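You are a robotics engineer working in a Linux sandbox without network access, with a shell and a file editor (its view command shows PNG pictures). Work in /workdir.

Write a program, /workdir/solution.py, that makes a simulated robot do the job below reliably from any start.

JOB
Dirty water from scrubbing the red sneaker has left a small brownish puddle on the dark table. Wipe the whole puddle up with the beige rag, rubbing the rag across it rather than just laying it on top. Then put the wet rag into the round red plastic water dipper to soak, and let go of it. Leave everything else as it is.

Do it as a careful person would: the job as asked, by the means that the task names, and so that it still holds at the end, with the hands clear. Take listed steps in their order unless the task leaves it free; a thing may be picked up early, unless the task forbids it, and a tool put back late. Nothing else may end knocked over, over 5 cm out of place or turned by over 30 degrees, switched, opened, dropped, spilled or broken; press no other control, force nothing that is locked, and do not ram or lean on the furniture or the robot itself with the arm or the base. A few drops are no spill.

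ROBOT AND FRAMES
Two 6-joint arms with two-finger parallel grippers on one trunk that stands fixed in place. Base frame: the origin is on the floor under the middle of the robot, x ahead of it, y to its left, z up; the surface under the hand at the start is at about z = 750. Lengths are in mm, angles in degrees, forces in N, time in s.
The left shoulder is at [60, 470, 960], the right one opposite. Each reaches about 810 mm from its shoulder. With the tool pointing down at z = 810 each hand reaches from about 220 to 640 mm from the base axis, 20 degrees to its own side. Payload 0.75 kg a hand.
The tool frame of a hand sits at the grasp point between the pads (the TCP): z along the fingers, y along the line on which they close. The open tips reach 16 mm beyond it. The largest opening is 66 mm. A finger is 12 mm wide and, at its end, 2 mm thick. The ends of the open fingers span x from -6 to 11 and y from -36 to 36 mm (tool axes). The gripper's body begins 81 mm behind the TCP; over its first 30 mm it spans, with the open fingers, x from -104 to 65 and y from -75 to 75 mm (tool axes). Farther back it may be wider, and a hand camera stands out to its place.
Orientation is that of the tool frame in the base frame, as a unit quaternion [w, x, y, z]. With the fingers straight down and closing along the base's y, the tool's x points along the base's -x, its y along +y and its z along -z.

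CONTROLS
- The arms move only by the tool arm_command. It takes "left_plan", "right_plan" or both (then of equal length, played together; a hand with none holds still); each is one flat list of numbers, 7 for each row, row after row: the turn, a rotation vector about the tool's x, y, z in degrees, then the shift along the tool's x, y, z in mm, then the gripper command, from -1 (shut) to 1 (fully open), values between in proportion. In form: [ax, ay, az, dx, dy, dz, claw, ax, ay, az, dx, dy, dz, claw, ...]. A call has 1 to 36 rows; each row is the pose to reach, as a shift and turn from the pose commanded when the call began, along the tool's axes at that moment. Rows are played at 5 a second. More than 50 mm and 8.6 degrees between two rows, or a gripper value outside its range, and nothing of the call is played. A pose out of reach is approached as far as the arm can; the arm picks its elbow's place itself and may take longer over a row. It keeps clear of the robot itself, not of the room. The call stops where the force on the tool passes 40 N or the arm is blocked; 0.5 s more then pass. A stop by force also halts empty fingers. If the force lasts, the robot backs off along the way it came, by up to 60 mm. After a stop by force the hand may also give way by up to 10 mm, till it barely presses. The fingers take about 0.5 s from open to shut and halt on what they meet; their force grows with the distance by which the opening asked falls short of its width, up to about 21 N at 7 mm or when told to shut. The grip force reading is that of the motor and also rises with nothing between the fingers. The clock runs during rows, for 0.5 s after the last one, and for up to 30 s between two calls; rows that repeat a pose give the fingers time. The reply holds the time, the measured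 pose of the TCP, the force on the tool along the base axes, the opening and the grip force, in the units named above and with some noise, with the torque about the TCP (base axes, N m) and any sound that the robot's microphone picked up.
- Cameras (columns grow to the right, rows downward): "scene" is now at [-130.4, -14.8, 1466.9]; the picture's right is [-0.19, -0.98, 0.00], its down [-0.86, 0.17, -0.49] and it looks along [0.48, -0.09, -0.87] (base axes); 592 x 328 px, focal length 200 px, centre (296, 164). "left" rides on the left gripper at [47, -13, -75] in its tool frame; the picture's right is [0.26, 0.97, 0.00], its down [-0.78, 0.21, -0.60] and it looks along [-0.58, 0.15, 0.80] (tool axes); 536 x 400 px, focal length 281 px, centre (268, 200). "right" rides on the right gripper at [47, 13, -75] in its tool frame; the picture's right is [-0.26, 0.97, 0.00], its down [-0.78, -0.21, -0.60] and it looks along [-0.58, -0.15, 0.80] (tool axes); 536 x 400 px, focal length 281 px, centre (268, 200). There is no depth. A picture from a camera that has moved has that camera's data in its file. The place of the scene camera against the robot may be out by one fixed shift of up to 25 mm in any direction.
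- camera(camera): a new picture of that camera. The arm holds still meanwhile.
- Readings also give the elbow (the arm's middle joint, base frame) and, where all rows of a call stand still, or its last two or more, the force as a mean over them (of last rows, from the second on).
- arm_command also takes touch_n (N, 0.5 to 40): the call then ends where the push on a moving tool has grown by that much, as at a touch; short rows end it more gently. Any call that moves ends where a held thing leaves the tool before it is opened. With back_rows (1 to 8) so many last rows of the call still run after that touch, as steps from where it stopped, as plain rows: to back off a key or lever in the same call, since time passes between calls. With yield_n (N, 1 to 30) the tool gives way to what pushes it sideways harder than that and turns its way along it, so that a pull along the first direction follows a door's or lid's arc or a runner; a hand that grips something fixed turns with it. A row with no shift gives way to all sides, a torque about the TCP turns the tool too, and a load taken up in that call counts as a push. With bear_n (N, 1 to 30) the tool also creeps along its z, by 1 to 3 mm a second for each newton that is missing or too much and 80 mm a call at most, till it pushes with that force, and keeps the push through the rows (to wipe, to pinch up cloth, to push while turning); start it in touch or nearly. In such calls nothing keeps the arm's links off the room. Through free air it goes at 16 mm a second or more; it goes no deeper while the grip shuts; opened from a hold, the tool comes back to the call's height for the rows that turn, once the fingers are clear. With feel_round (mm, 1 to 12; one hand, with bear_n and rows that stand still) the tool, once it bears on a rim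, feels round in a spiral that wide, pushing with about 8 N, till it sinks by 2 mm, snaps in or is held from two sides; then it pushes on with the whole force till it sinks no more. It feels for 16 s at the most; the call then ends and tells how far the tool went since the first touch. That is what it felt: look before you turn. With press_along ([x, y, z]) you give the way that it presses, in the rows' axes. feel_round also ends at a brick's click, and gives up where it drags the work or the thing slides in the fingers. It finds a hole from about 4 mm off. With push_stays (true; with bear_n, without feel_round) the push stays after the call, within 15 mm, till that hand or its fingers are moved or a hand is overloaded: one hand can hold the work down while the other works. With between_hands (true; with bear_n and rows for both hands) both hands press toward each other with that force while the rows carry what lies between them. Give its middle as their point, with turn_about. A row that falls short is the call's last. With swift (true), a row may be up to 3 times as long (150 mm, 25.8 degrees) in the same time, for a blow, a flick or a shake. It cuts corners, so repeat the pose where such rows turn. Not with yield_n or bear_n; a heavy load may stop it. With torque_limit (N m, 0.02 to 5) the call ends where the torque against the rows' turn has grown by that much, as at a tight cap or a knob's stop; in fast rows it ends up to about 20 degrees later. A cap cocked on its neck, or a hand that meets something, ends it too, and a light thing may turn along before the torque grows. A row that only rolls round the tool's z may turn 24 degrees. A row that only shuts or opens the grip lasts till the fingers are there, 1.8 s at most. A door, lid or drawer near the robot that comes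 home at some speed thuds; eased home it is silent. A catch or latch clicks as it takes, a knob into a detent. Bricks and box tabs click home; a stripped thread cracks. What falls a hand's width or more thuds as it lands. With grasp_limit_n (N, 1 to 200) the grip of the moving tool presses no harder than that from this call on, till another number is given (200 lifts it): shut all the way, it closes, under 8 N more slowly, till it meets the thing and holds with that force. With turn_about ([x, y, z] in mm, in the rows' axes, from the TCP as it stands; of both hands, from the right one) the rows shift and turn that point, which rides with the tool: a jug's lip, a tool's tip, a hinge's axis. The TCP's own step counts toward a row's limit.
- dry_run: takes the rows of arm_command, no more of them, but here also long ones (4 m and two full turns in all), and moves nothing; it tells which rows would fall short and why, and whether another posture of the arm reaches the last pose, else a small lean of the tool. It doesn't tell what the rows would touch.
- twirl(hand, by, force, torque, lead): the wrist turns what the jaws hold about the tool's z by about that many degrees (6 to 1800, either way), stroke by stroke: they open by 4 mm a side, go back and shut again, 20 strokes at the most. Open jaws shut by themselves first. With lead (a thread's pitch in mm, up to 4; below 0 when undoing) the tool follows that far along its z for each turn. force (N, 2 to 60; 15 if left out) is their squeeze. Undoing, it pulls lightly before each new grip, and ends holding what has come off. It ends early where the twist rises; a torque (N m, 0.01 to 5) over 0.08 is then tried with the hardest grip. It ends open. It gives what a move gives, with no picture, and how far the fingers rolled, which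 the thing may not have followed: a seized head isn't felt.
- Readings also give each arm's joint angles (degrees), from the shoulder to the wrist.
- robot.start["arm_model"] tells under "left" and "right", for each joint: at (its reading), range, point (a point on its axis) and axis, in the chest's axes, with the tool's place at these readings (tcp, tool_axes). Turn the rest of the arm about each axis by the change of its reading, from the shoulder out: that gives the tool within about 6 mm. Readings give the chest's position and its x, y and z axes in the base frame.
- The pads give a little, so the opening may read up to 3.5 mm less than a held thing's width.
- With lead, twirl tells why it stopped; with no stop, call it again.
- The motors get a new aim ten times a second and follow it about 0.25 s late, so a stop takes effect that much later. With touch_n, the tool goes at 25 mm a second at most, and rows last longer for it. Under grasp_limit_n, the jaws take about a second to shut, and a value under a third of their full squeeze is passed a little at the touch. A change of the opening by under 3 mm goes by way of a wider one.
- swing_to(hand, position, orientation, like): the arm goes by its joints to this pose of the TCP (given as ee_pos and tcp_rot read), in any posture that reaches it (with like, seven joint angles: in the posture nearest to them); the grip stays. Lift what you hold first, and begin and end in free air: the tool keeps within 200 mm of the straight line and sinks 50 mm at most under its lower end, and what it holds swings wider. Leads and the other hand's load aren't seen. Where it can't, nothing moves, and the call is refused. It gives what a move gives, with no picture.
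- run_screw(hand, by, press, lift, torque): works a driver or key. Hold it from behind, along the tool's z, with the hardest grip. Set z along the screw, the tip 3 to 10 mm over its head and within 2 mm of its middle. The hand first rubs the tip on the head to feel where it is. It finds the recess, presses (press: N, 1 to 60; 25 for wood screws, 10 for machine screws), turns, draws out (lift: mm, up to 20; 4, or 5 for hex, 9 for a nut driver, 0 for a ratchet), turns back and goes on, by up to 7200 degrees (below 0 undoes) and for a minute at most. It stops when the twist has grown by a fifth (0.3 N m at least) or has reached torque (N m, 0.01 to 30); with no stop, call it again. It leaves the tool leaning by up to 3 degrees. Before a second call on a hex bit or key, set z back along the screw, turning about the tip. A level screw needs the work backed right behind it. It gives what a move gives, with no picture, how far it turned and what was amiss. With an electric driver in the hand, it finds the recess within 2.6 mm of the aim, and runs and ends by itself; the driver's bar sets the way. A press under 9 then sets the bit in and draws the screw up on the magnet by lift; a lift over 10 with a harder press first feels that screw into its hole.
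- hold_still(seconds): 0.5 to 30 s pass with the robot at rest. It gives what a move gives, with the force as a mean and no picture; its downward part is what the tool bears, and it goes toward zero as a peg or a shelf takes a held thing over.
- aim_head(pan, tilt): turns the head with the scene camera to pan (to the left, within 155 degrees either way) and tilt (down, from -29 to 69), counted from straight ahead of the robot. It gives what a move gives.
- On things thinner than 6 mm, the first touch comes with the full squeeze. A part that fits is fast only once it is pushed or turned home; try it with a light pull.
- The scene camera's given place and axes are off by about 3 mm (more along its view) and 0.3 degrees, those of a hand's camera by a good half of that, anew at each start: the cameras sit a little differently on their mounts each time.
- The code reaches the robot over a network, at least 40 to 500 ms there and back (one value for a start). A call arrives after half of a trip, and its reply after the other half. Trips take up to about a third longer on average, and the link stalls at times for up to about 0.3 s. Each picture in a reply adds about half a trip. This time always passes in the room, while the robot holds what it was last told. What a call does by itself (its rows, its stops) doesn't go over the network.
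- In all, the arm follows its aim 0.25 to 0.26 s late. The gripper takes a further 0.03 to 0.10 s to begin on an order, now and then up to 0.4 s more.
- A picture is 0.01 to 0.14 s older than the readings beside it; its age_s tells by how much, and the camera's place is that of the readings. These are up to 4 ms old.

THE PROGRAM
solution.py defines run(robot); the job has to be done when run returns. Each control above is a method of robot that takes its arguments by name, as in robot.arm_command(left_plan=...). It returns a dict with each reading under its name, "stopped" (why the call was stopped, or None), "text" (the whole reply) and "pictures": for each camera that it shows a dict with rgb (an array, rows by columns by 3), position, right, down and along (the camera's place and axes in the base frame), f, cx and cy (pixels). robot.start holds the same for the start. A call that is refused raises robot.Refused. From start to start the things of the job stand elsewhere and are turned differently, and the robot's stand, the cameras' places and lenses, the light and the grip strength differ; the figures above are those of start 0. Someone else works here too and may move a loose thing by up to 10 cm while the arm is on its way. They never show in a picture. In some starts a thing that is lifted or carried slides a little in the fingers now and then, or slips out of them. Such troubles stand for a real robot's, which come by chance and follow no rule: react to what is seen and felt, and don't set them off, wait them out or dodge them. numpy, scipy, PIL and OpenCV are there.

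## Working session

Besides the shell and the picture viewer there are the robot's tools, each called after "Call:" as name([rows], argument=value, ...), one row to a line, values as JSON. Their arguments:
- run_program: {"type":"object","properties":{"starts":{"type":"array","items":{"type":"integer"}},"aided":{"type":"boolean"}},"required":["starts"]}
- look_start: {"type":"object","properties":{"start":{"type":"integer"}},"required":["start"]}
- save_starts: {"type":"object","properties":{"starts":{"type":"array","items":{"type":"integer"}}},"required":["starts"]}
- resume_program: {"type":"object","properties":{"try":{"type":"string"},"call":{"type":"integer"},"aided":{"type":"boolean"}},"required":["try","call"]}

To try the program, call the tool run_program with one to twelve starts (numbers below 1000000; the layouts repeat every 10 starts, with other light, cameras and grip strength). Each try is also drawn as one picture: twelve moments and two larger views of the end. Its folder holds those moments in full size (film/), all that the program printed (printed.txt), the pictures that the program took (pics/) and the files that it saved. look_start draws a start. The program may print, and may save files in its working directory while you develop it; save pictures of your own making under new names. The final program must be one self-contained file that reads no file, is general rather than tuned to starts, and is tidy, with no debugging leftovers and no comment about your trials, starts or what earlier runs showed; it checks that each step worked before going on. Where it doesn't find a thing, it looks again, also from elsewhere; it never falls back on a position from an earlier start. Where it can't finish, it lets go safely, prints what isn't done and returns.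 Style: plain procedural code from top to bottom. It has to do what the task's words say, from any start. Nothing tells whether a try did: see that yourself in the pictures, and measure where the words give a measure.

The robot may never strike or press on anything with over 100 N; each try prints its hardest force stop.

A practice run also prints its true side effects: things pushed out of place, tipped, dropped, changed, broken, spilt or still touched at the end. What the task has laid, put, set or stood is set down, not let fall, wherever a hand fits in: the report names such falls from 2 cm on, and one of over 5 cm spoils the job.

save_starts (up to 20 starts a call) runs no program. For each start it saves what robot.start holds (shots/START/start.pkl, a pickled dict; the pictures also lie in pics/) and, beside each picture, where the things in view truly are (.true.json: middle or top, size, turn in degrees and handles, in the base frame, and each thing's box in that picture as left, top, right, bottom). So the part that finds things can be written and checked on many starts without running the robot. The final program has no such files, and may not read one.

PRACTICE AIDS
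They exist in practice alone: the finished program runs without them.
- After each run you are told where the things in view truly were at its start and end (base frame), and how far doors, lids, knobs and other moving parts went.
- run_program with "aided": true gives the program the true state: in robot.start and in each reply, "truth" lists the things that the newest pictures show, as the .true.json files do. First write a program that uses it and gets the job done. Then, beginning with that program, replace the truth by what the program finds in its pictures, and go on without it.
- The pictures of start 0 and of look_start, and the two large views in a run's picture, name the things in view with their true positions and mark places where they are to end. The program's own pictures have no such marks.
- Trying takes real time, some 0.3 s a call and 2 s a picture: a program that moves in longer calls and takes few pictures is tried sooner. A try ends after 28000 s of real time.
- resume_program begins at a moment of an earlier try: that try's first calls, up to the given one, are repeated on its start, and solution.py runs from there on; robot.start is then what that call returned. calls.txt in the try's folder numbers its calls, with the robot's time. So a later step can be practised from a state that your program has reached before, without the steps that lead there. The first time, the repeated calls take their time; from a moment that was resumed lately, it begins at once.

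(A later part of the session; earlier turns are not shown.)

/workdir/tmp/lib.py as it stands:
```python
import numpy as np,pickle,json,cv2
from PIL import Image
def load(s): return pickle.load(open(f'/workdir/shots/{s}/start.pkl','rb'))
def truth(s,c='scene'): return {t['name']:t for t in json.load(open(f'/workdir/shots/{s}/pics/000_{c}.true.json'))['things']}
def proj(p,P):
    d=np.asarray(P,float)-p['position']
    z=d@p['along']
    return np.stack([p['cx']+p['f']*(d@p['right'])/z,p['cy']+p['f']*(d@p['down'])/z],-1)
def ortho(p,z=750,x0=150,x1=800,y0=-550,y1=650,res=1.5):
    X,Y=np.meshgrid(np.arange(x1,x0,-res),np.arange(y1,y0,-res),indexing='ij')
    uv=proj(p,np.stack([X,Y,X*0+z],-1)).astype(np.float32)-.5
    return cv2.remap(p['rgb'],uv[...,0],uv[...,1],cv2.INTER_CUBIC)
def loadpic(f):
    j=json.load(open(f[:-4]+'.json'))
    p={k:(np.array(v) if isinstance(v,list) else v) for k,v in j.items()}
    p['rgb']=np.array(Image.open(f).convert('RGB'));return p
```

View /workdir/tmp/a.png

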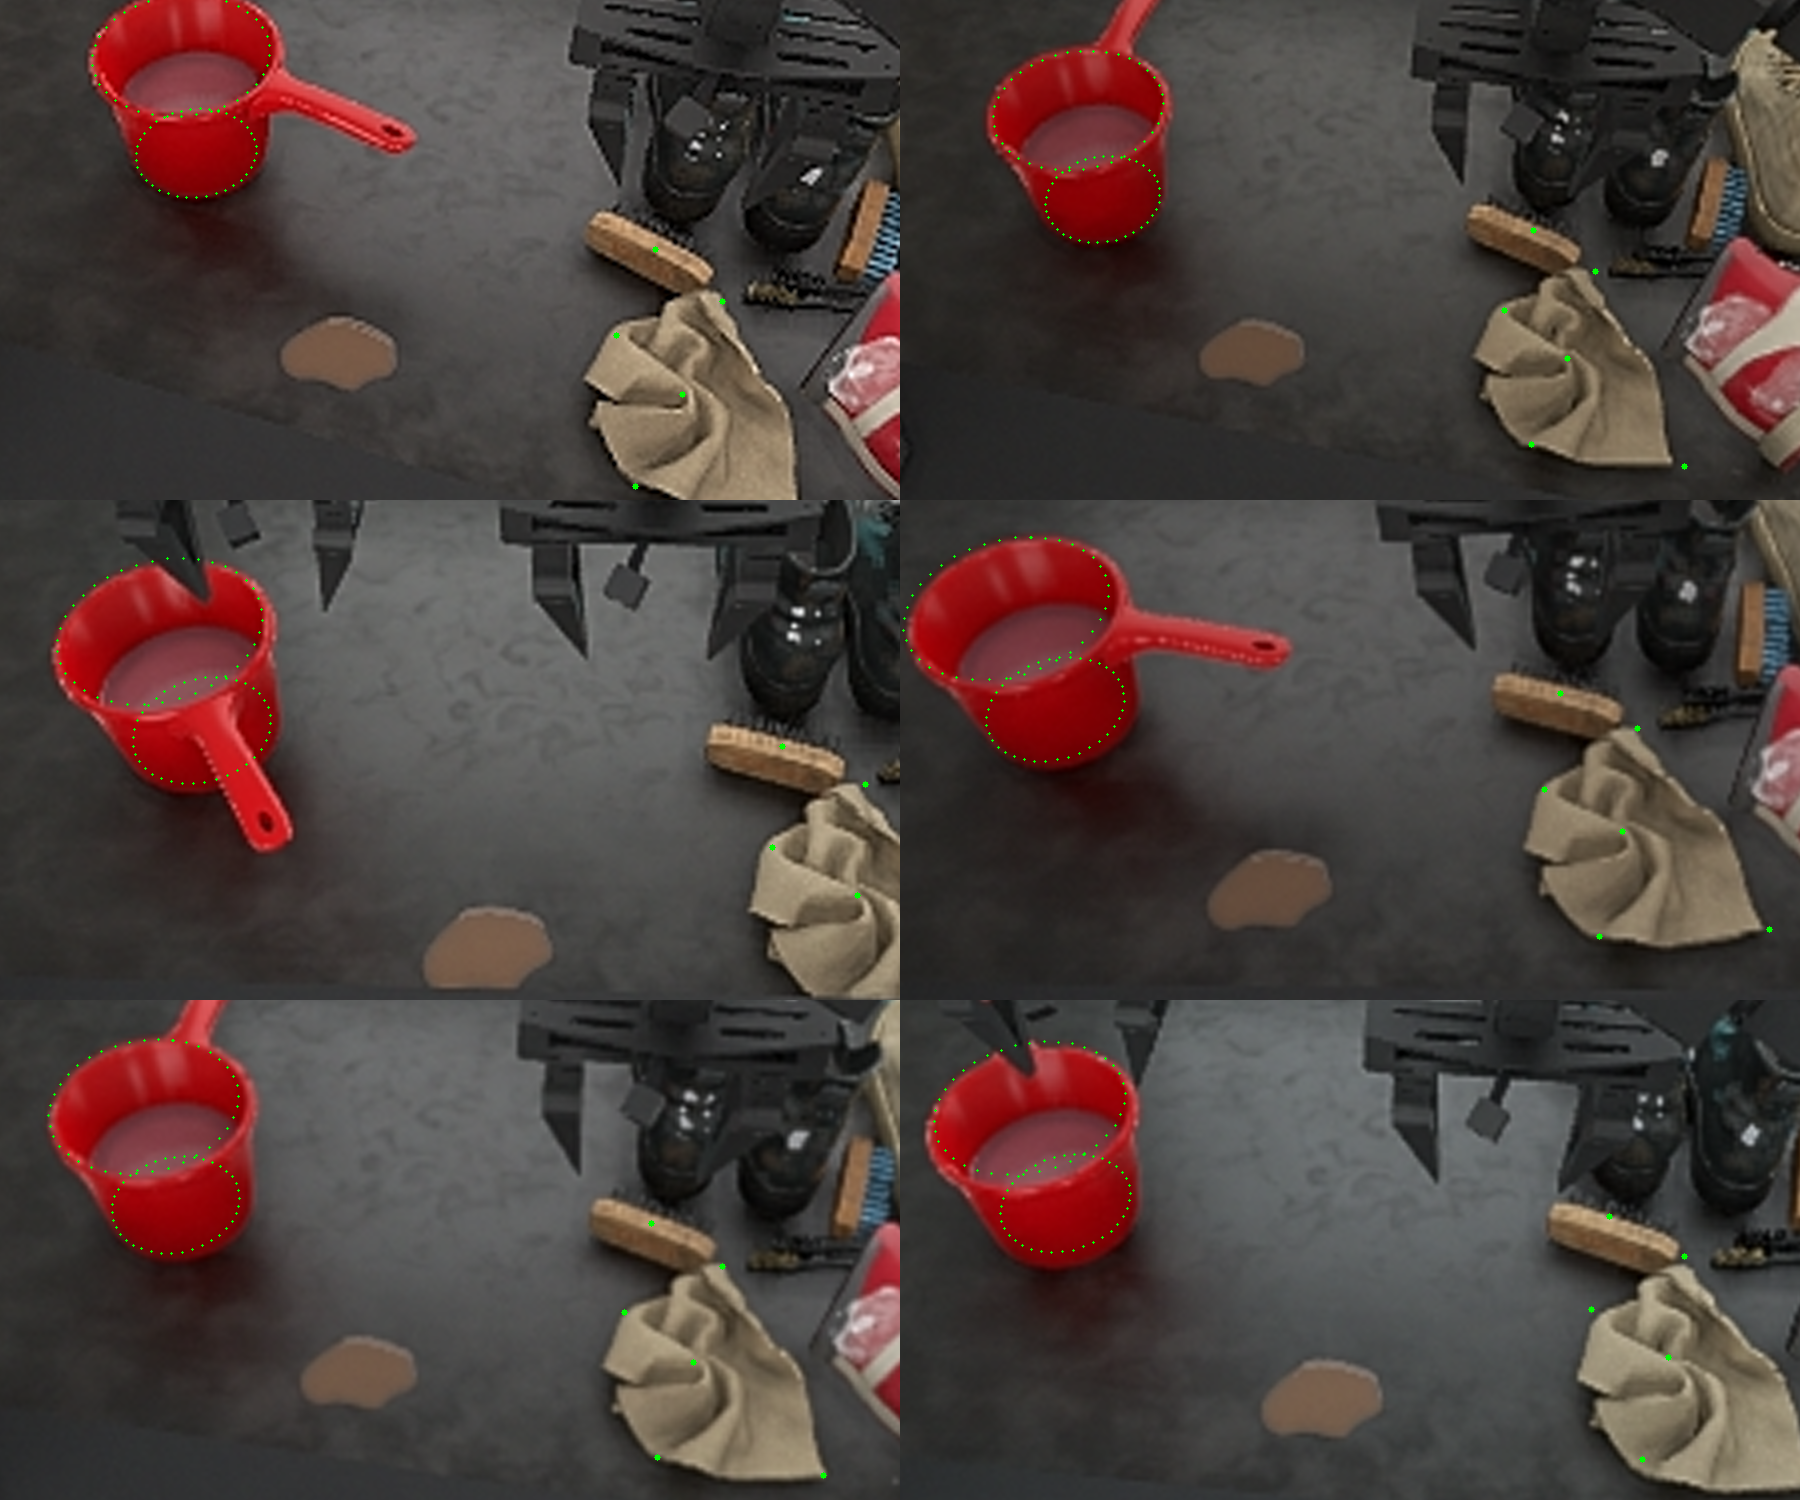

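```bash
cd /workdir; cat > tmp/base.py <<'E'
import numpy as np, cv2, time
from scipy.spatial.transform import Rotation as Rot
DOWN = Rot.from_matrix([[-1,0,0],[0,1,0],[0,0,-1]])
SH={'left':np.array([60,470,960.]),'right':np.array([60,-470,960.])}
S={}
def note(r,hand,tag):
    S['r']=r
    p,R=pose(hand)
    print(f"{tag:12s} t={r['time']:.1f} {hand} p={p} z={R.as_matrix()[:,2].round(2)} F={r[hand+'_ft_force']} w={r[hand+'_gripper_width']} g={r[hand+'_finger_force']} stop={r['stopped']} pics={list(r.get('pictures',{}))}")
def pose(hand):
    r=S['r'];q=r[hand+'_tcp_rot']
    return np.array(r[hand+'_ee_pos'],float),Rot.from_quat([q[1],q[2],q[3],q[0]])
def ori(hand,pos,yaw=0,reach=570):
    d=np.array(pos,float)-SH[hand];h=np.hypot(*d[:2]);u=d[:2]/h
    for t in np.radians(np.arange(0,61,1.)):
        if np.hypot(h-200*np.sin(t),d[2]+200*np.cos(t))<=reach:break
    return Rot.from_rotvec(np.array([u[1],-u[0],0])*t)*Rot.from_euler('z',yaw,degrees=True)*DOWN
def move(robot,hand,pos,R=None,grip=1,step=35,hold=0,tag='move',**kw):
    p,R0=pose(hand)
    d=R0.inv().apply(np.array(pos,float)-p)
    a=np.zeros(3) if R is None else (R0.inv()*R).as_rotvec(degrees=True)
    n=int(max(1,np.ceil(np.linalg.norm(d)/step),np.ceil(np.linalg.norm(a)/7)))
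    rows=[[*(a*k/n),*(d*k/n),grip] for k in list(range(1,n+1))+[n]*hold]
    r=robot.arm_command(**{hand+'_plan':[float(v) for row in rows for v in row]},**kw)
    note(r,hand,tag);return r
def still(robot,hand,grip,n=3,tag='still',**kw):
    r=robot.arm_command(**{hand+'_plan':[0,0,0,0,0,0,grip]*n},**kw);note(r,hand,tag);return r
def look(robot,c='scene'):
    r=robot.camera(camera=c)
    for t in things(r):
        if 'rag' in t['name'] or 'dipper' in t['name'] or 'pud' in t['name']: print('   ',c,t)
    return r
def things(r):
    t=r.get('truth') or []
    return t['things'] if isinstance(t,dict) else t
def rag(r):
    return [t for t in things(r) if 'rag' in t['name']][0]
E
cat tmp/base.py > solution.py; cat >> solution.py <<'E'
def run(robot):
    S['r']=robot.start
    print(robot.start['truth'])
    r=robot.aim_head(pan=5,tilt=55);print(r.keys(),r['text'])
    r=move(robot,'left',[280,480,1100],DOWN);print(r.keys(),r['text'])
    r=look(robot);print(r.keys(),r['text'])
    c=np.array(rag(r)['centre'])
    move(robot,'right',[c[0],c[1],860],DOWN)
    move(robot,'right',[c[0],c[1],830],DOWN)
    look(robot,'right')
    r=move(robot,'right',[c[0],c[1],785],DOWN,step=10)
    r=still(robot,'right',1,8,bear_n=5);print(r['text'])
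    look(robot,'right')
    r=still(robot,'right',-1,5,bear_n=5);print(r['text'])
    look(robot,'right')
    move(robot,'right',[c[0],c[1],850],DOWN,-1,step=20)
    look(robot)
    move(robot,'right',[c[0],c[1],980],DOWN,-1,step=20)
    look(robot);look(robot,'right')
    T=[320,-30]
    move(robot,'right',[*T,980],DOWN,-1)
    look(robot)
    move(robot,'right',[*T,790],DOWN,-1,step=20)
    r=still(robot,'right',-1,6,bear_n=3)
    look(robot)
    still(robot,'right',1,3)
    move(robot,'right',[*T,950],DOWN,1,step=20)
    look(robot,'right')
    move(robot,'right',[280,-350,1080],DOWN,1)
    look(robot)
E
```

```text
(no output)
```

Call:
run_program(starts=[0], aided=true)

```text
start 0: the program ran to its end; ended at 32 s after 26 calls; force stops 0; side effects: none; picture: runs/002_start0/film.png
truly, at the start (base frame, mm): beige rag middle [342.0, -172.0, 767.0], its own corners [[364.0, -151.0, 752.0], [438.0, -161.0, 760.0], [262.0, -275.0, 759.0], [295.0, -109.0, 753.0]], 41% lying open; red water dipper middle [428.0, 327.0, 812.0], turned -179.0 degrees; black-bristled shoe brush middle [481.0, -130.0, 768.0], turned -108.0 degrees; brass wire brush middle [472.0, -301.0, 760.0], turned -83.0 degrees
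truly, at the end (base frame, mm): beige rag middle [309.0, -24.0, 768.0], its own corners [[326.0, 67.0, 754.0], [398.0, -89.0, 757.0], [259.0, -62.0, 754.0], [252.0, 45.0, 753.0]], 42% lying open; red water dipper middle [428.0, 327.0, 812.0], turned -179.0 degrees; right red sneaker middle [435.0, -396.0, 801.0], turned -41.0 degrees; blue scrubbing brush middle [289.0, -553.0, 765.0], turned -111.0 degrees; soap pump middle [399.0, -648.0, 912.0], slid to -0.0 (shut 0.0, open 10.0); brass wire brush middle [472.0, -301.0, 760.0], turned -83.0 degrees; pump top middle [398.0, -644.0, 823.0], turned -90.0 degrees; black detail brush middle [495.0, -324.0, 760.0], turned -85.0 degrees; soap pump bottle middle [398.0, -644.0, 813.0], turned -90.0 degrees; blue-bristled block brush middle [558.0, -317.0, 767.0], turned 170.0 degrees; white cleaner spray button middle [492.0, -639.0, 856.0], slid to -0.0 (shut 0.0, open 4.0); clear spray cap middle [492.0, -639.0, 848.0], turned -90.0 degrees; black-bristled shoe brush middle [481.0, -130.0, 768.0], turned -108.0 degrees
truly, parts that move: soap pump slides from 0 (shut) to 10 (open) mm: -0 at the start, -0 to -0 on the way, -0 at the end; white cleaner spray button slides from 0 (shut) to 4 (open) mm: -0 at the start, -0 to -0 on the way, -0 at the end
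44.0, 18.0, 974.0], [259.0, -77.0, 931.0]], 'top_z': 1022.0, 'own_corners': [[308.0, 24.0, 887.0], [384.0, -36.0, 871.0], [272.0, -57.0, 880.0], [268.0, 25.0, 949.0]], 'lies_open': 0.23}
    scene {'name': 'red water dipper', 'centre': [428.0, 327.0, 812.0], 'size': [296.0, 153.0, 124.0], 'yaw': -179.0, 'tilt': 0, 'foot_top_z': [750.0, 874.0], 'handles': [[352.0, 326.0, 865.0]]}
move         t=22.6 right p=[320.6 -25.4 794.9] z=[ 0.    0.01 -1.  ] F=[0.2, 1.0, 5.7] w=9.3 g=18.0 stop=None pics=[]
still        t=24.4 right p=[321.  -25.  780.8] z=[ 0.    0.01 -1.  ] F=[0.0, 1.2, 5.9] w=9.2 g=18.1 stop=None pics=[]
    scene {'name': 'beige rag', 'centre': [315.0, -15.0, 768.0], 'corners': [[393.0, -72.0, 757.0], [377.0, 40.0, 753.0], [246.0, 41.0, 775.0], [254.0, -85.0, 764.0]], 'top_z': 805.0, 'own_corners': [[323.0, 63.0, 754.0], [393.0, -72.0, 757.0], [268.0, -47.0, 754.0], [255.0, 44.0, 753.0]], 'lies_open': 0.32}
    scene {'name': 'red water dipper', 'centre': [428.0, 327.0, 812.0], 'size': [296.0, 153.0, 124.0], 'yaw': -179.0, 'tilt': 0, 'foot_top_z': [750.0, 874.0], 'handles': [[352.0, 326.0, 865.0]]}
still        t=26.2 right p=[320.9 -25.3 779.9] z=[-0.    0.01 -1.  ] F=[-3.2, -2.7, 4.6] w=65.9 g=0.0 stop=None pics=[]
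move         t=28.7 right p=[317.9 -32.3 923.5] z=[-0.02 -0.04 -1.  ] F=[0.0, 0.5, -8.4] w=65.9 g=0.1 stop=None pics=[]
    right {'name': 'beige rag', 'centre': [309.0, -24.0, 768.0], 'corners': [[398.0, -89.0, 757.0], [380.0, 43.0, 753.0], [234.0, 32.0, 768.0], [233.0, -103.0, 761.0]], 'top_z': 800.0, 'own_corners': [[326.0, 67.0, 754.0], [398.0, -89.0, 757.0], [259.0, -62.0, 754.0], [252.0, 45.0, 753.0]], 'lies_open': 0.42}
    right {'name': 'red water dipper', 'centre': [428.0, 327.0, 812.0], 'size': [296.0, 153.0, 124.0], 'yaw': -179.0, 'tilt': 0, 'foot_top_z': [750.0, 874.0], 'handles': [[352.0, 326.0, 865.0]]}
move         t=31.7 right p=[ 280.5 -351.3 1088.1] z=[ 0.01  0.03 -1.  ] F=[9.7, 5.8, 5.3] w=65.9 g=0.1 stop=None pics=[]
    scene {'name': 'beige rag', 'centre': [309.0, -24.0, 768.0], 'corners': [[398.0, -89.0, 757.0], [380.0, 43.0, 753.0], [234.0, 32.0, 768.0], [233.0, -103.0, 761.0]], 'top_z': 800.0, 'own_corners': [[326.0, 67.0, 754.0], [398.0, -89.0, 757.0], [259.0, -62.0, 754.0], [252.0, 45.0, 753.0]], 'lies_open': 0.42}
    scene {'name': 'red water dipper', 'centre': [428.0, 327.0, 812.0], 'size': [296.0, 153.0, 124.0], 'yaw': -179.0, 'tilt': 0, 'foot_top_z': [750.0, 874.0], 'handles': [[352.0, 326.0, 865.0]]}
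```

```bash
cd /workdir; ls runs/002_start0 runs/002_start0/*/; grep -v "^    \|^\[" runs/002_start0/printed.txt | grep -v "^left_\|^right_\|^chest\|^head" | cut -c1-420; grep "beige" runs/002_start0/printed.txt | grep scene | sed "s/'corners.*'top_z/top/" | cut -c 30-250
```

```text
runs/002_start0:
calls.txt
film
film.png
pics
printed.txt
solution.py

runs/002_start0/film/:
00_0s.png
01_4s.png
02_9s.png
03_14s.png
04_15s.png
05_18s.png
06_18s.png
07_20s.png
08_25s.png
09_32s.png
10_32s.png
11_32s.png

runs/002_start0/pics/:
000_left.json
000_left.png
000_right.json
000_right.png
000_scene.json
000_scene.png
003_scene.json
003_scene.png
006_right.json
006_right.png
010_right.json
010_right.png
013_right.json
013_right.png
015_scene.json
015_scene.png
017_scene.json
017_scene.png
018_right.json
018_right.png
020_scene.json
020_scene.png
023_scene.json
023_scene.png
026_right.json
026_right.png
029_scene.json
029_scene.png
dict_keys(['stopped', 'text', 'time', 'left_ee_pos', 'left_tcp_rot', 'left_ft_force', 'left_ft_torque', 'left_gripper_width', 'left_finger_force', 'left_joint angles', 'left_elbow', 'right_ee_pos', 'right_tcp_rot', 'right_ft_force', 'right_ft_torque', 'right_gripper_width', 'right_finger_force', 'right_joint angles', 'right_elbow', 'chest position', 'chest axes', 'head pan, tilt', 'truth', 'pictures']) time: 1.3
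move         t=3.4 left p=[ 283.4  479.7 1099.2] z=[-0.01 -0.   -1.  ] F=[12.1, -1.1, 5.1] w=65.9 g=0.2 stop=None pics=[]
dict_keys(['stopped', 'text', 'time', 'left_ee_pos', 'left_tcp_rot', 'left_ft_force', 'left_ft_torque', 'left_gripper_width', 'left_finger_force', 'left_joint angles', 'left_elbow', 'right_ee_pos', 'right_tcp_rot', 'right_ft_force', 'right_ft_torque', 'right_gripper_width', 'right_finger_force', 'right_joint angles', 'right_elbow', "left joints allow a turn about the tool's z of", 'chest position', 'chest axes', 'hea
left joints allow a turn about the tool's z of: [170.0, -170.0]
dict_keys(['stopped', 'text', 'taken', 'truth', 'pictures']) taken
move         t=5.7 right p=[ 341.8 -168.4  867. ] z=[ 0.01  0.01 -1.  ] F=[3.0, 3.0, 5.3] w=66.4 g=0.1 stop=None pics=[]
move         t=6.7 right p=[ 342.7 -170.9  832.8] z=[ 0.    0.01 -1.  ] F=[0.4, 2.4, 5.7] w=66.4 g=0.1 stop=None pics=[]
move         t=8.5 right p=[ 341.5 -175.4  783.9] z=[-0.01 -0.01 -1.  ] F=[-3.3, -2.9, 6.0] w=66.4 g=0.2 stop=None pics=[]
still        t=10.7 right p=[ 343.2 -173.5  770.9] z=[ 0.  0. -1.] F=[-3.9, -4.4, 13.3] w=65.8 g=0.1 stop=None pics=[]
time: 10.7
right joints allow a turn about the tool's z of: [130.0, -220.0]
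still        t=13.8 right p=[ 343.9 -169.6  771.5] z=[ 0.01  0.01 -1.  ] F=[-0.1, 1.5, 12.1] w=10.0 g=19.6 stop=None pics=[]
time: 13.8
right joints allow a turn about the tool's z of: [130.0, -220.0]
move         t=15.4 right p=[ 334.8 -180.9  826.6] z=[-0.04 -0.05 -1.  ] F=[0.0, -1.2, -9.1] w=9.3 g=18.6 stop=None pics=[]
move         t=17.7 right p=[ 342.3 -171.8  979.9] z=[-0. -0. -1.] F=[1.2, 1.2, -9.0] w=9.3 g=18.0 stop=None pics=[]
move         t=19.7 right p=[319.7 -32.2 998.3] z=[ 0.03  0.02 -1.  ] F=[-10.4, -20.0, -6.6] w=9.3 g=18.1 stop=None pics=[]
move         t=22.6 right p=[320.6 -25.4 794.9] z=[ 0.    0.01 -1.  ] F=[0.2, 1.0, 5.7] w=9.3 g=18.0 stop=None pics=[]
still        t=24.4 right p=[321.  -25.  780.8] z=[ 0.    0.01 -1.  ] F=[0.0, 1.2, 5.9] w=9.2 g=18.1 stop=None pics=[]
still        t=26.2 right p=[320.9 -25.3 779.9] z=[-0.    0.01 -1.  ] F=[-3.2, -2.7, 4.6] w=65.9 g=0.0 stop=None pics=[]
move         t=28.7 right p=[317.9 -32.3 923.5] z=[-0.02 -0.04 -1.  ] F=[0.0, 0.5, -8.4] w=65.9 g=0.1 stop=None pics=[]
move         t=31.7 right p=[ 280.5 -351.3 1088.1] z=[ 0.01  0.03 -1.  ] F=[9.7, 5.8, 5.3] w=65.9 g=0.1 stop=None pics=[]
', 'centre': [342.0, -172.0, 767.0], top': 798.0, 'own_corners': [[364.0, -151.0, 752.0], [438.0, -161.0, 760.0], [262.0, -275.0, 759.0], [295.0, -109.0, 753.0]], 'lies_open': 0.41}
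', 'centre': [334.0, -177.0, 793.0], top': 850.0, 'own_corners': [[368.0, -196.0, 753.0], [446.0, -226.0, 755.0], [272.0, -254.0, 753.0], [288.0, -124.0, 777.0]], 'lies_open': 0.34}
', 'centre': [338.0, -162.0, 939.0], top': 1004.0, 'own_corners': [[333.0, -115.0, 869.0], [418.0, -170.0, 855.0], [292.0, -198.0, 863.0], [295.0, -116.0, 931.0]], 'lies_open': 0.23}
', 'centre': [312.0, -22.0, 956.0], top': 1022.0, 'own_corners': [[308.0, 24.0, 887.0], [384.0, -36.0, 871.0], [272.0, -57.0, 880.0], [268.0, 25.0, 949.0]], 'lies_open': 0.23}
', 'centre': [315.0, -15.0, 768.0], top': 805.0, 'own_corners': [[323.0, 63.0, 754.0], [393.0, -72.0, 757.0], [268.0, -47.0, 754.0], [255.0, 44.0, 753.0]], 'lies_open': 0.32}
', 'centre': [309.0, -24.0, 768.0], top': 800.0, 'own_corners': [[326.0, 67.0, 754.0], [398.0, -89.0, 757.0], [259.0, -62.0, 754.0], [252.0, 45.0, 753.0]], 'lies_open': 0.42}
```

View /workdir/runs/002_start0/film.png

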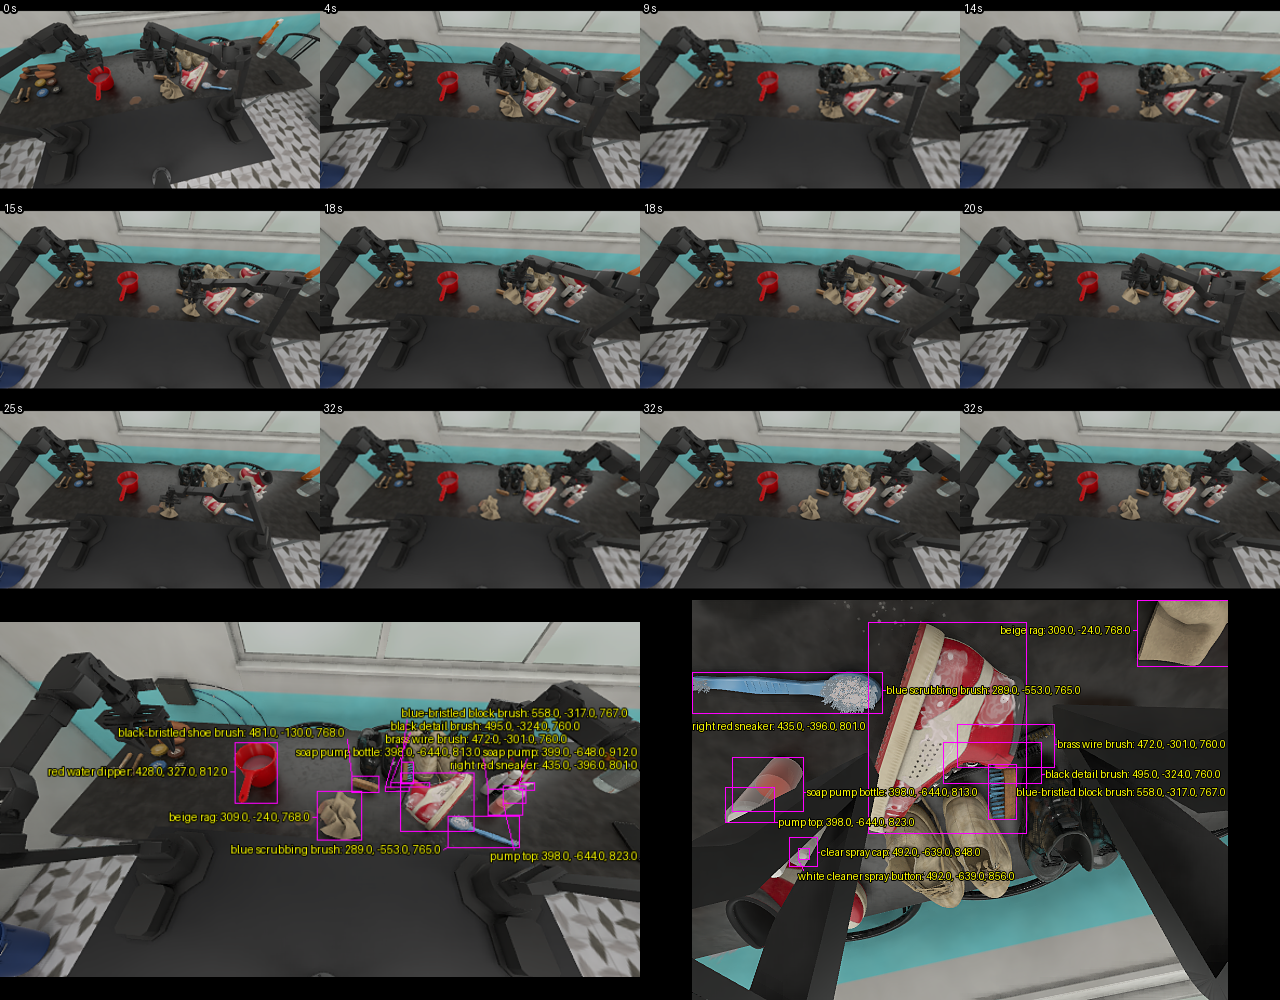

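```bash
cd /workdir/tmp; cat >> lib.py <<'E'
def crop(p,P=(380,60,800),w=200,h=150,K=3):
    u=proj(p,P).astype(int);im=np.pad(p['rgb'],((200,200),(200,200),(0,0)))
    return cv2.resize(im[200+u[1]-h//2:200+u[1]+h//2,200+u[0]-w//2:200+u[0]+w//2],None,fx=K,fy=K,interpolation=cv2.INTER_CUBIC)
def sheet(ims,n=3,out='/workdir/tmp/a.png',size=None,labels=None):
    size=size or ims[0].shape[1::-1]
    ims=[cv2.resize(i,size,interpolation=cv2.INTER_AREA) for i in ims]
    if labels:
        for i,l in zip(ims,labels): cv2.putText(i,str(l),(3,14),0,.45,(255,255,0),1)
    while len(ims)%n: ims.append(ims[0]*0)
    Image.fromarray(np.vstack([np.hstack(ims[i:i+n]) for i in range(0,len(ims),n)])).save(out)
E
cat > show.py <<'E'
import sys,glob
from lib import *
d=glob.glob('/workdir/runs/'+sys.argv[1]+'*')[0]
fs=sorted(glob.glob(d+'/pics/*.png'))
fs=[f for f in fs if (f.split('/')[-1][:3]!='000' if len(sys.argv)<3 else any(a in f.split('/')[-1] for a in sys.argv[2:]))]
sheet([crop(loadpic(f),(400,100,830),w=220,h=165) if 'scene' in f else loadpic(f)['rgb'] for f in fs],4,size=(400,300),labels=[f.split('/')[-1] for f in fs])
E
python3 show.py 002
```

```text
(no output)
```

View /workdir/tmp/a.png

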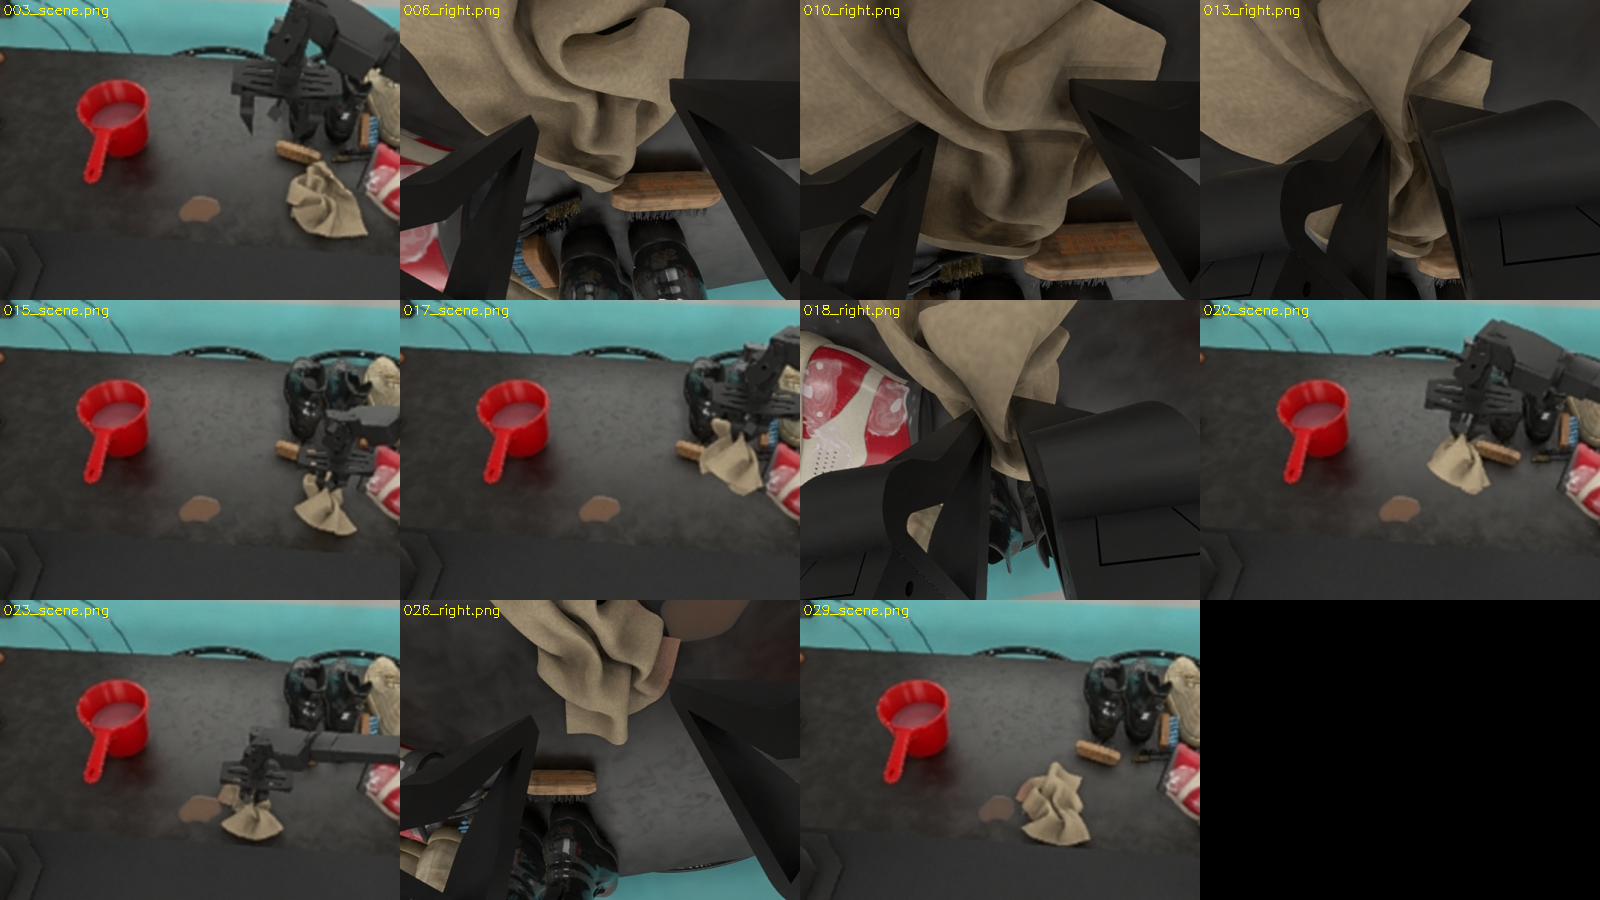

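```bash
cd /workdir/tmp; cat > st.py <<'E'
from lib import *
def samp(p,P,r=2):
    u=proj(p,P).astype(int);return np.median(p['rgb'][u[1]-r:u[1]+r+1,u[0]-r:u[0]+r+1].reshape(-1,3),0)
def hsv(c): 
    h=cv2.cvtColor(np.float32(c)[None,None],cv2.COLOR_RGB2HSV)[0,0];return f"{h[0]:3.0f} {h[1]:.2f} {h[2]:3.0f}"
ims=[]
for s in range(20):
    p=load(s)['pictures']['scene'];t=truth(s);c=np.array(t['beige rag']['centre'])
    o=ortho(p,x0=250,x1=700,y0=-200,y1=550,res=4).reshape(-1,3).astype(float)
    g=np.median(o/o.mean(1,keepdims=True).clip(1),0)
    f=lambda P,r=2:hsv(samp(p,P,r)/g)
    print(s,g.round(2),np.median(o),'| rag',f(c,8),'| pud',f(c+[-32,265,-17]),'| near',f(c+[-32,190,-17]),'| brush',f(c+[130,42,10],1),'| snk',f(c+[70,-225,50],1))
    if s in(0,2,4,5,8,10,14,16,19): ims.append(ortho(p,res=2))
sheet(ims)
E
python3 st.py
```

```text
0 [1.04 1.01 0.95] 66.0 | rag  34 0.24 119 | pud  25 0.33 108 | near 207 0.04  70 | brush  31 0.34 167 | snk 332 0.01 196
1 [1.06 0.99 0.95] 68.0 | rag  38 0.24 128 | pud  24 0.34 114 | near 197 0.06  71 | brush  31 0.30 164 | snk  49 0.00 206
2 [1.04 0.99 0.97] 46.0 | rag  37 0.25  99 | pud  24 0.35  92 | near 268 0.02  54 | brush  32 0.37 123 | snk  34 0.02 164
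3 [1.05 1.   0.94] 60.0 | rag  38 0.27  97 | pud  24 0.34  95 | near 211 0.05  58 | brush  32 0.29 143 | snk  34 0.02 164
4 [1.06 1.   0.94] 62.0 | rag  37 0.25 122 | pud  23 0.30 108 | near 211 0.03  71 | brush  32 0.08  42 | snk  58 0.01 216
5 [1.02 1.   0.98] 73.0 | rag  35 0.29 113 | pud  23 0.36 120 | near 155 0.01  66 | brush  31 0.34 175 | snk  34 0.04 209
6 [1.05 1.   0.94] 55.0 | rag  39 0.26 104 | pud  25 0.34 107 | near 202 0.03  68 | brush  30 0.37  64 | snk  44 0.02 177
7 [1.03 1.   0.96] 68.0 | rag  36 0.29 118 | pud  27 0.31 106 | near 210 0.02  72 | brush  25 0.35  74 | snk  19 0.02 218
8 [0.99 1.01 1.  ] 65.0 | rag  40 0.26 129 | pud  24 0.34 118 | near 224 0.03  76 | brush  28 0.31 185 | snk  38 0.02 222
9 [1.02 1.   0.99] 53.0 | rag  39 0.27 102 | pud  23 0.33  97 | near 199 0.05  61 | brush  32 0.29 145 | snk  32 0.01 196
10 [1.07 1.   0.93] 62.0 | rag  38 0.25 111 | pud  23 0.31  99 | near 206 0.04  64 | brush  29 0.27 143 | snk 223 0.01 199
11 [1.04 1.   0.96] 57.0 | rag  39 0.26 102 | pud  24 0.35  96 | near 213 0.04  59 | brush  31 0.32 147 | snk 309 0.01 178
12 [1.08 0.99 0.92] 52.0 | rag  39 0.26 102 | pud  26 0.35 103 | near 214 0.05  66 | brush  30 0.29 153 | snk 306 0.00 189
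13 [1.02 1.   0.98] 73.0 | rag  39 0.26 126 | pud  26 0.34 112 | near 213 0.04  73 | brush  33 0.34 172 | snk  46 0.03 190
14 [1.07 0.99 0.94] 58.0 | rag  37 0.26 104 | pud  25 0.34 103 | near 193 0.03  65 | brush  31 0.28 149 | snk  62 0.01 193
15 [0.98 1.   1.02] 67.0 | rag  38 0.29 118 | pud  25 0.34 106 | near 196 0.01  65 | brush   7 0.05  50 | snk  33 0.05 214
16 [1.08 1.   0.92] 54.0 | rag  36 0.26 102 | pud  24 0.35 104 | near 185 0.02  61 | brush  29 0.33 152 | snk 297 0.01 170
17 [0.99 1.01 1.  ] 74.0 | rag  38 0.28 126 | pud  23 0.34 121 | near 200 0.03  77 | brush  31 0.34 175 | snk  37 0.01 218
18 [1.02 1.   0.98] 67.0 | rag  37 0.28 127 | pud  23 0.34 122 | near 203 0.04  78 | brush  36 0.28 185 | snk 194 0.00 224
19 [1.03 1.01 0.96] 64.0 | rag  39 0.25 120 | pud  25 0.35 116 | near 226 0.04  69 | brush  30 0.34 168 | snk  29 0.02 207
```

View /workdir/tmp/a.png

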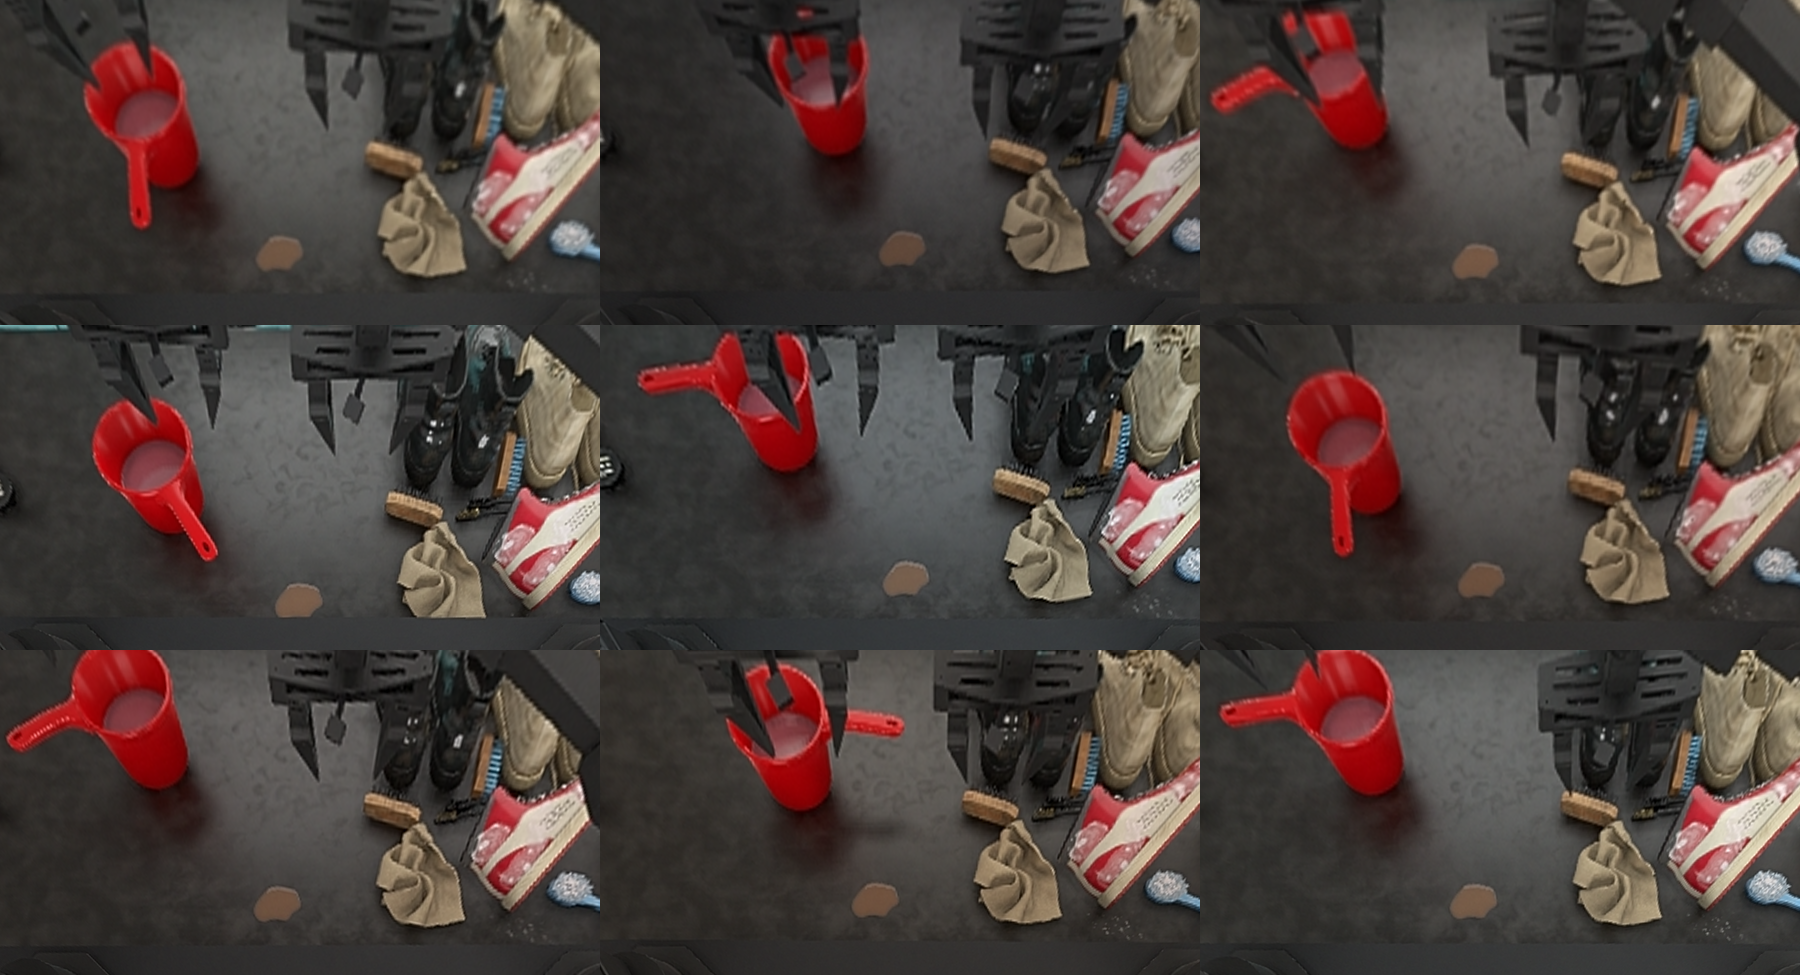

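```bash
cd /workdir; cat tmp/base.py > solution.py; cat >> solution.py <<'E'
def path(robot,hand,pts,grip,tag='path',**kw):
    p,R0=pose(hand)
    rows=[[0,0,0,*R0.inv().apply(np.array(q,float)),grip] for q in pts]
    if 'bear_n' in kw: kw['press_along']=[float(v) for v in R0.inv().apply([0,0,-1])]
    r=robot.arm_command(**{hand+'_plan':[float(v) for row in rows for v in row]},**kw)
    note(r,hand,tag);return r
def run(robot):
    S['r']=robot.start
    r=robot.aim_head(pan=10,tilt=55)
    r=move(robot,'left',[280,480,1100],DOWN)
    r=move(robot,'right',[280,-380,1100],DOWN)
    r=look(robot)
    c=np.array(rag(r)['centre'])
    d=[t for t in things(r) if 'dipper' in t['name']][0];a=np.radians(d['yaw']);D=np.array(d['centre'][:2])-71.5*np.array([np.cos(a),np.sin(a)])
    P=c[:2]+[-48,265]
    h='left'
    yaw=np.degrees(np.arctan2(c[1]-470,c[0]-60))
    R=ori(h,[c[0],c[1],800],yaw,585)
    move(robot,h,[330,50,1020],R)
    move(robot,h,[c[0],c[1],880],R)
    move(robot,h,[c[0],c[1],830],R)
    look(robot,h)
    r=move(robot,h,[c[0],c[1],785],R,step=10)
    r=path(robot,h,[[0,0,0]]*8,1,bear_n=5)
    look(robot)
    r=path(robot,h,[[0,0,0]]*5,-1,bear_n=5)
    move(robot,h,[c[0],c[1]+20,880],R,-1,step=20)
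    look(robot,h)
    move(robot,h,[P[0],P[1]-165,880],DOWN,-1,step=20)
    move(robot,h,[P[0],P[1]-165,790],DOWN,-1,step=20)
    look(robot)
    r=path(robot,h,[[0,0,0]]*5,-1,bear_n=4)
    r=path(robot,h,[[0,y,0] for y in list(range(20,220,20))+list(range(180,-1,-20))],-1,bear_n=4)
    look(robot)
    r=path(robot,h,[[25,y,0] for y in list(range(20,220,20))]+[[-25,y,0] for y in list(range(200,-1,-20))][1:],-1,bear_n=4) if 0 else None
    r=path(robot,h,[[20,y,0] for y in list(range(20,220,20))]+[[-20,y,0] for y in list(range(200,-1,-20))],-1,bear_n=4)
    look(robot);look(robot,h)
    move(robot,h,[P[0]+30,P[1]-100,1040],DOWN,-1,step=25)
    look(robot);look(robot,h)
    move(robot,h,[*D,1040],ori(h,[*D,1040]),-1,step=25)
    move(robot,h,[*D,1020],ori(h,[*D,1020]),-1,step=25)
    look(robot);look(robot,h)
    for z in (960,900,850,820):
        move(robot,h,[*D,z],ori(h,[*D,z]),-1,step=15)
        look(robot)
    look(robot,h)
    still(robot,h,0.3,4)
    move(robot,h,[*D,980],None,0.3,step=20)
    look(robot,h)
    r=move(robot,'left',[280,480,1100],DOWN)
    look(robot)
E
cat > tmp/pr.sh <<'E'
cat /workdir/runs/$1*/printed.txt | grep -v "name': 'red water\|^    left\|^    right" | sed "s/'corners.*'top_z/top/; s/ pics=\[\]//; s/\.0\b//g; s/'name': 'beige rag', //" | cut -c1-220
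E
```

```text
(no output)
```

Call:
run_program(starts=[1], aided=true)

```text
start 1: the program ran to its end; ended at 65 s after 44 calls; force stops 0; side effects: none; picture: runs/003_start1/film.png
truly, at the start (base frame, mm): beige rag middle [342.0, -122.0, 767.0], its own corners [[364.0, -101.0, 752.0], [438.0, -111.0, 760.0], [262.0, -225.0, 759.0], [295.0, -59.0, 753.0]], 41% lying open; red water dipper middle [467.0, 283.0, 812.0], turned -98.0 degrees; black-bristled shoe brush middle [481.0, -81.0, 768.0], turned -108.0 degrees; brass wire brush middle [472.0, -251.0, 760.0], turned -83.0 degrees; black detail brush middle [495.0, -274.0, 760.0], turned -85.0 degrees; right red sneaker middle [435.0, -347.0, 801.0], turned -41.0 degrees
truly, at the end (base frame, mm): beige rag middle [469.0, 355.0, 788.0], its own corners [[451.0, 401.0, 756.0], [521.0, 389.0, 757.0], [484.0, 374.0, 756.0], [468.0, 294.0, 758.0]], 20% lying open; red water dipper middle [467.0, 283.0, 812.0], turned -98.0 degrees; soap pump middle [399.0, -598.0, 912.0], slid to -0.0 (shut 0.0, open 10.0); right red sneaker middle [435.0, -347.0, 801.0], turned -41.0 degrees; pump top middle [398.0, -594.0, 823.0], turned -90.0 degrees; blue scrubbing brush middle [289.0, -503.0, 765.0], turned -111.0 degrees; soap pump bottle middle [398.0, -594.0, 813.0], turned -90.0 degrees; white cleaner spray button middle [492.0, -589.0, 856.0], slid to -0.0 (shut 0.0, open 4.0); clear spray cap middle [492.0, -589.0, 848.0], turned -90.0 degrees; white spray cap middle [489.0, -632.0, 867.0], turned -102.0 degrees; brass wire brush middle [472.0, -251.0, 760.0], turned -83.0 degrees; black detail brush middle [495.0, -274.0, 760.0], turned -85.0 degrees; white cleaner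 spray middle [492.0, -589.0, 798.0], turned -90.0 degrees; waterproofing spray can middle [489.0, -632.0, 805.0], turned -102.0 degrees; inner lace end middle [597.0, -408.0, 783.0]; blue-bristled block brush middle [558.0, -267.0, 767.0], turned 170.0 degrees
truly, parts that move: soap pump slides from 0 (shut) to 10 (open) mm: -0 at the start, -0 to -0 on the way, -0 at the end; white cleaner spray button slides from 0 (shut) to 4 (open) mm: -0 at the start, -0 to -0 on the way, -0 at the end
5.0]]}
move         t=57.1 left p=[476.6 354.4 820.4] z=[ 0. -0. -1.] F=[3.7, -1.7, 5.9] w=6.7 g=19.4 stop=None pics=[]
    scene {'name': 'beige rag', 'centre': [472.0, 355.0, 787.0], 'corners': [[537.0, 327.0, 813.0], [488.0, 413.0, 788.0], [416.0, 369.0, 800.0], [468.0, 294.0, 758.0]], 'top_z': 825.0, 'own_corners': [[451.0, 401.0, 757.0], [521.0, 389.0, 757.0], [484.0, 374.0, 756.0], [468.0, 294.0, 758.0]], 'lies_open': 0.2}
    scene {'name': 'red water dipper', 'centre': [467.0, 283.0, 812.0], 'size': [296.0, 153.0, 124.0], 'yaw': -98.0, 'tilt': 0, 'foot_top_z': [750.0, 874.0], 'handles': [[457.0, 208.0, 865.0]]}
    left {'name': 'beige rag', 'centre': [472.0, 355.0, 787.0], 'corners': [[537.0, 327.0, 813.0], [488.0, 413.0, 788.0], [416.0, 369.0, 800.0], [468.0, 294.0, 758.0]], 'top_z': 825.0, 'own_corners': [[451.0, 401.0, 757.0], [521.0, 389.0, 757.0], [484.0, 374.0, 756.0], [468.0, 294.0, 758.0]], 'lies_open': 0.2}
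    left {'name': 'red water dipper', 'centre': [467.0, 283.0, 812.0], 'size': [296.0, 153.0, 124.0], 'yaw': -98.0, 'tilt': 0, 'foot_top_z': [750.0, 874.0], 'handles': [[457.0, 208.0, 865.0]]}
still        t=59.5 left p=[475.4 355.2 818.4] z=[ 0.  0. -1.] F=[3.8, -1.6, 4.6] w=43.0 g=0.0 stop=None pics=[]
move         t=62.1 left p=[475.9 355.  959.4] z=[-0.04  0.01 -1.  ] F=[-0.4, 0.8, -9.1] w=43.0 g=0.1 stop=None pics=[]
    left {'name': 'beige rag', 'centre': [469.0, 355.0, 788.0], 'corners': [[536.0, 331.0, 802.0], [493.0, 412.0, 794.0], [419.0, 377.0, 800.0], [461.0, 296.0, 764.0]], 'top_z': 829.0, 'own_corners': [[451.0, 401.0, 756.0], [521.0, 389.0, 757.0], [484.0, 374.0, 756.0], [468.0, 294.0, 758.0]], 'lies_open': 0.2}
    left {'name': 'red water dipper', 'centre': [467.0, 283.0, 812.0], 'size': [296.0, 153.0, 124.0], 'yaw': -98.0, 'tilt': 0, 'foot_top_z': [750.0, 874.0], 'handles': [[457.0, 208.0, 865.0]]}
move         t=64.8 left p=[ 278.4  478.3 1105.2] z=[ 0.03 -0.01 -1.  ] F=[11.6, -1.0, 6.4] w=65.6 g=0.0 stop=None pics=[]
    scene {'name': 'beige rag', 'centre': [469.0, 355.0, 788.0], 'corners': [[536.0, 331.0, 802.0], [493.0, 412.0, 794.0], [419.0, 377.0, 800.0], [461.0, 296.0, 764.0]], 'top_z': 829.0, 'own_corners': [[451.0, 401.0, 756.0], [521.0, 389.0, 757.0], [484.0, 374.0, 756.0], [468.0, 294.0, 758.0]], 'lies_open': 0.2}
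    scene {'name': 'red water dipper', 'centre': [467.0, 283.0, 812.0], 'size': [296.0, 153.0, 124.0], 'yaw': -98.0, 'tilt': 0, 'foot_top_z': [750.0, 874.0], 'handles': [[457.0, 208.0, 865.0]]}
```

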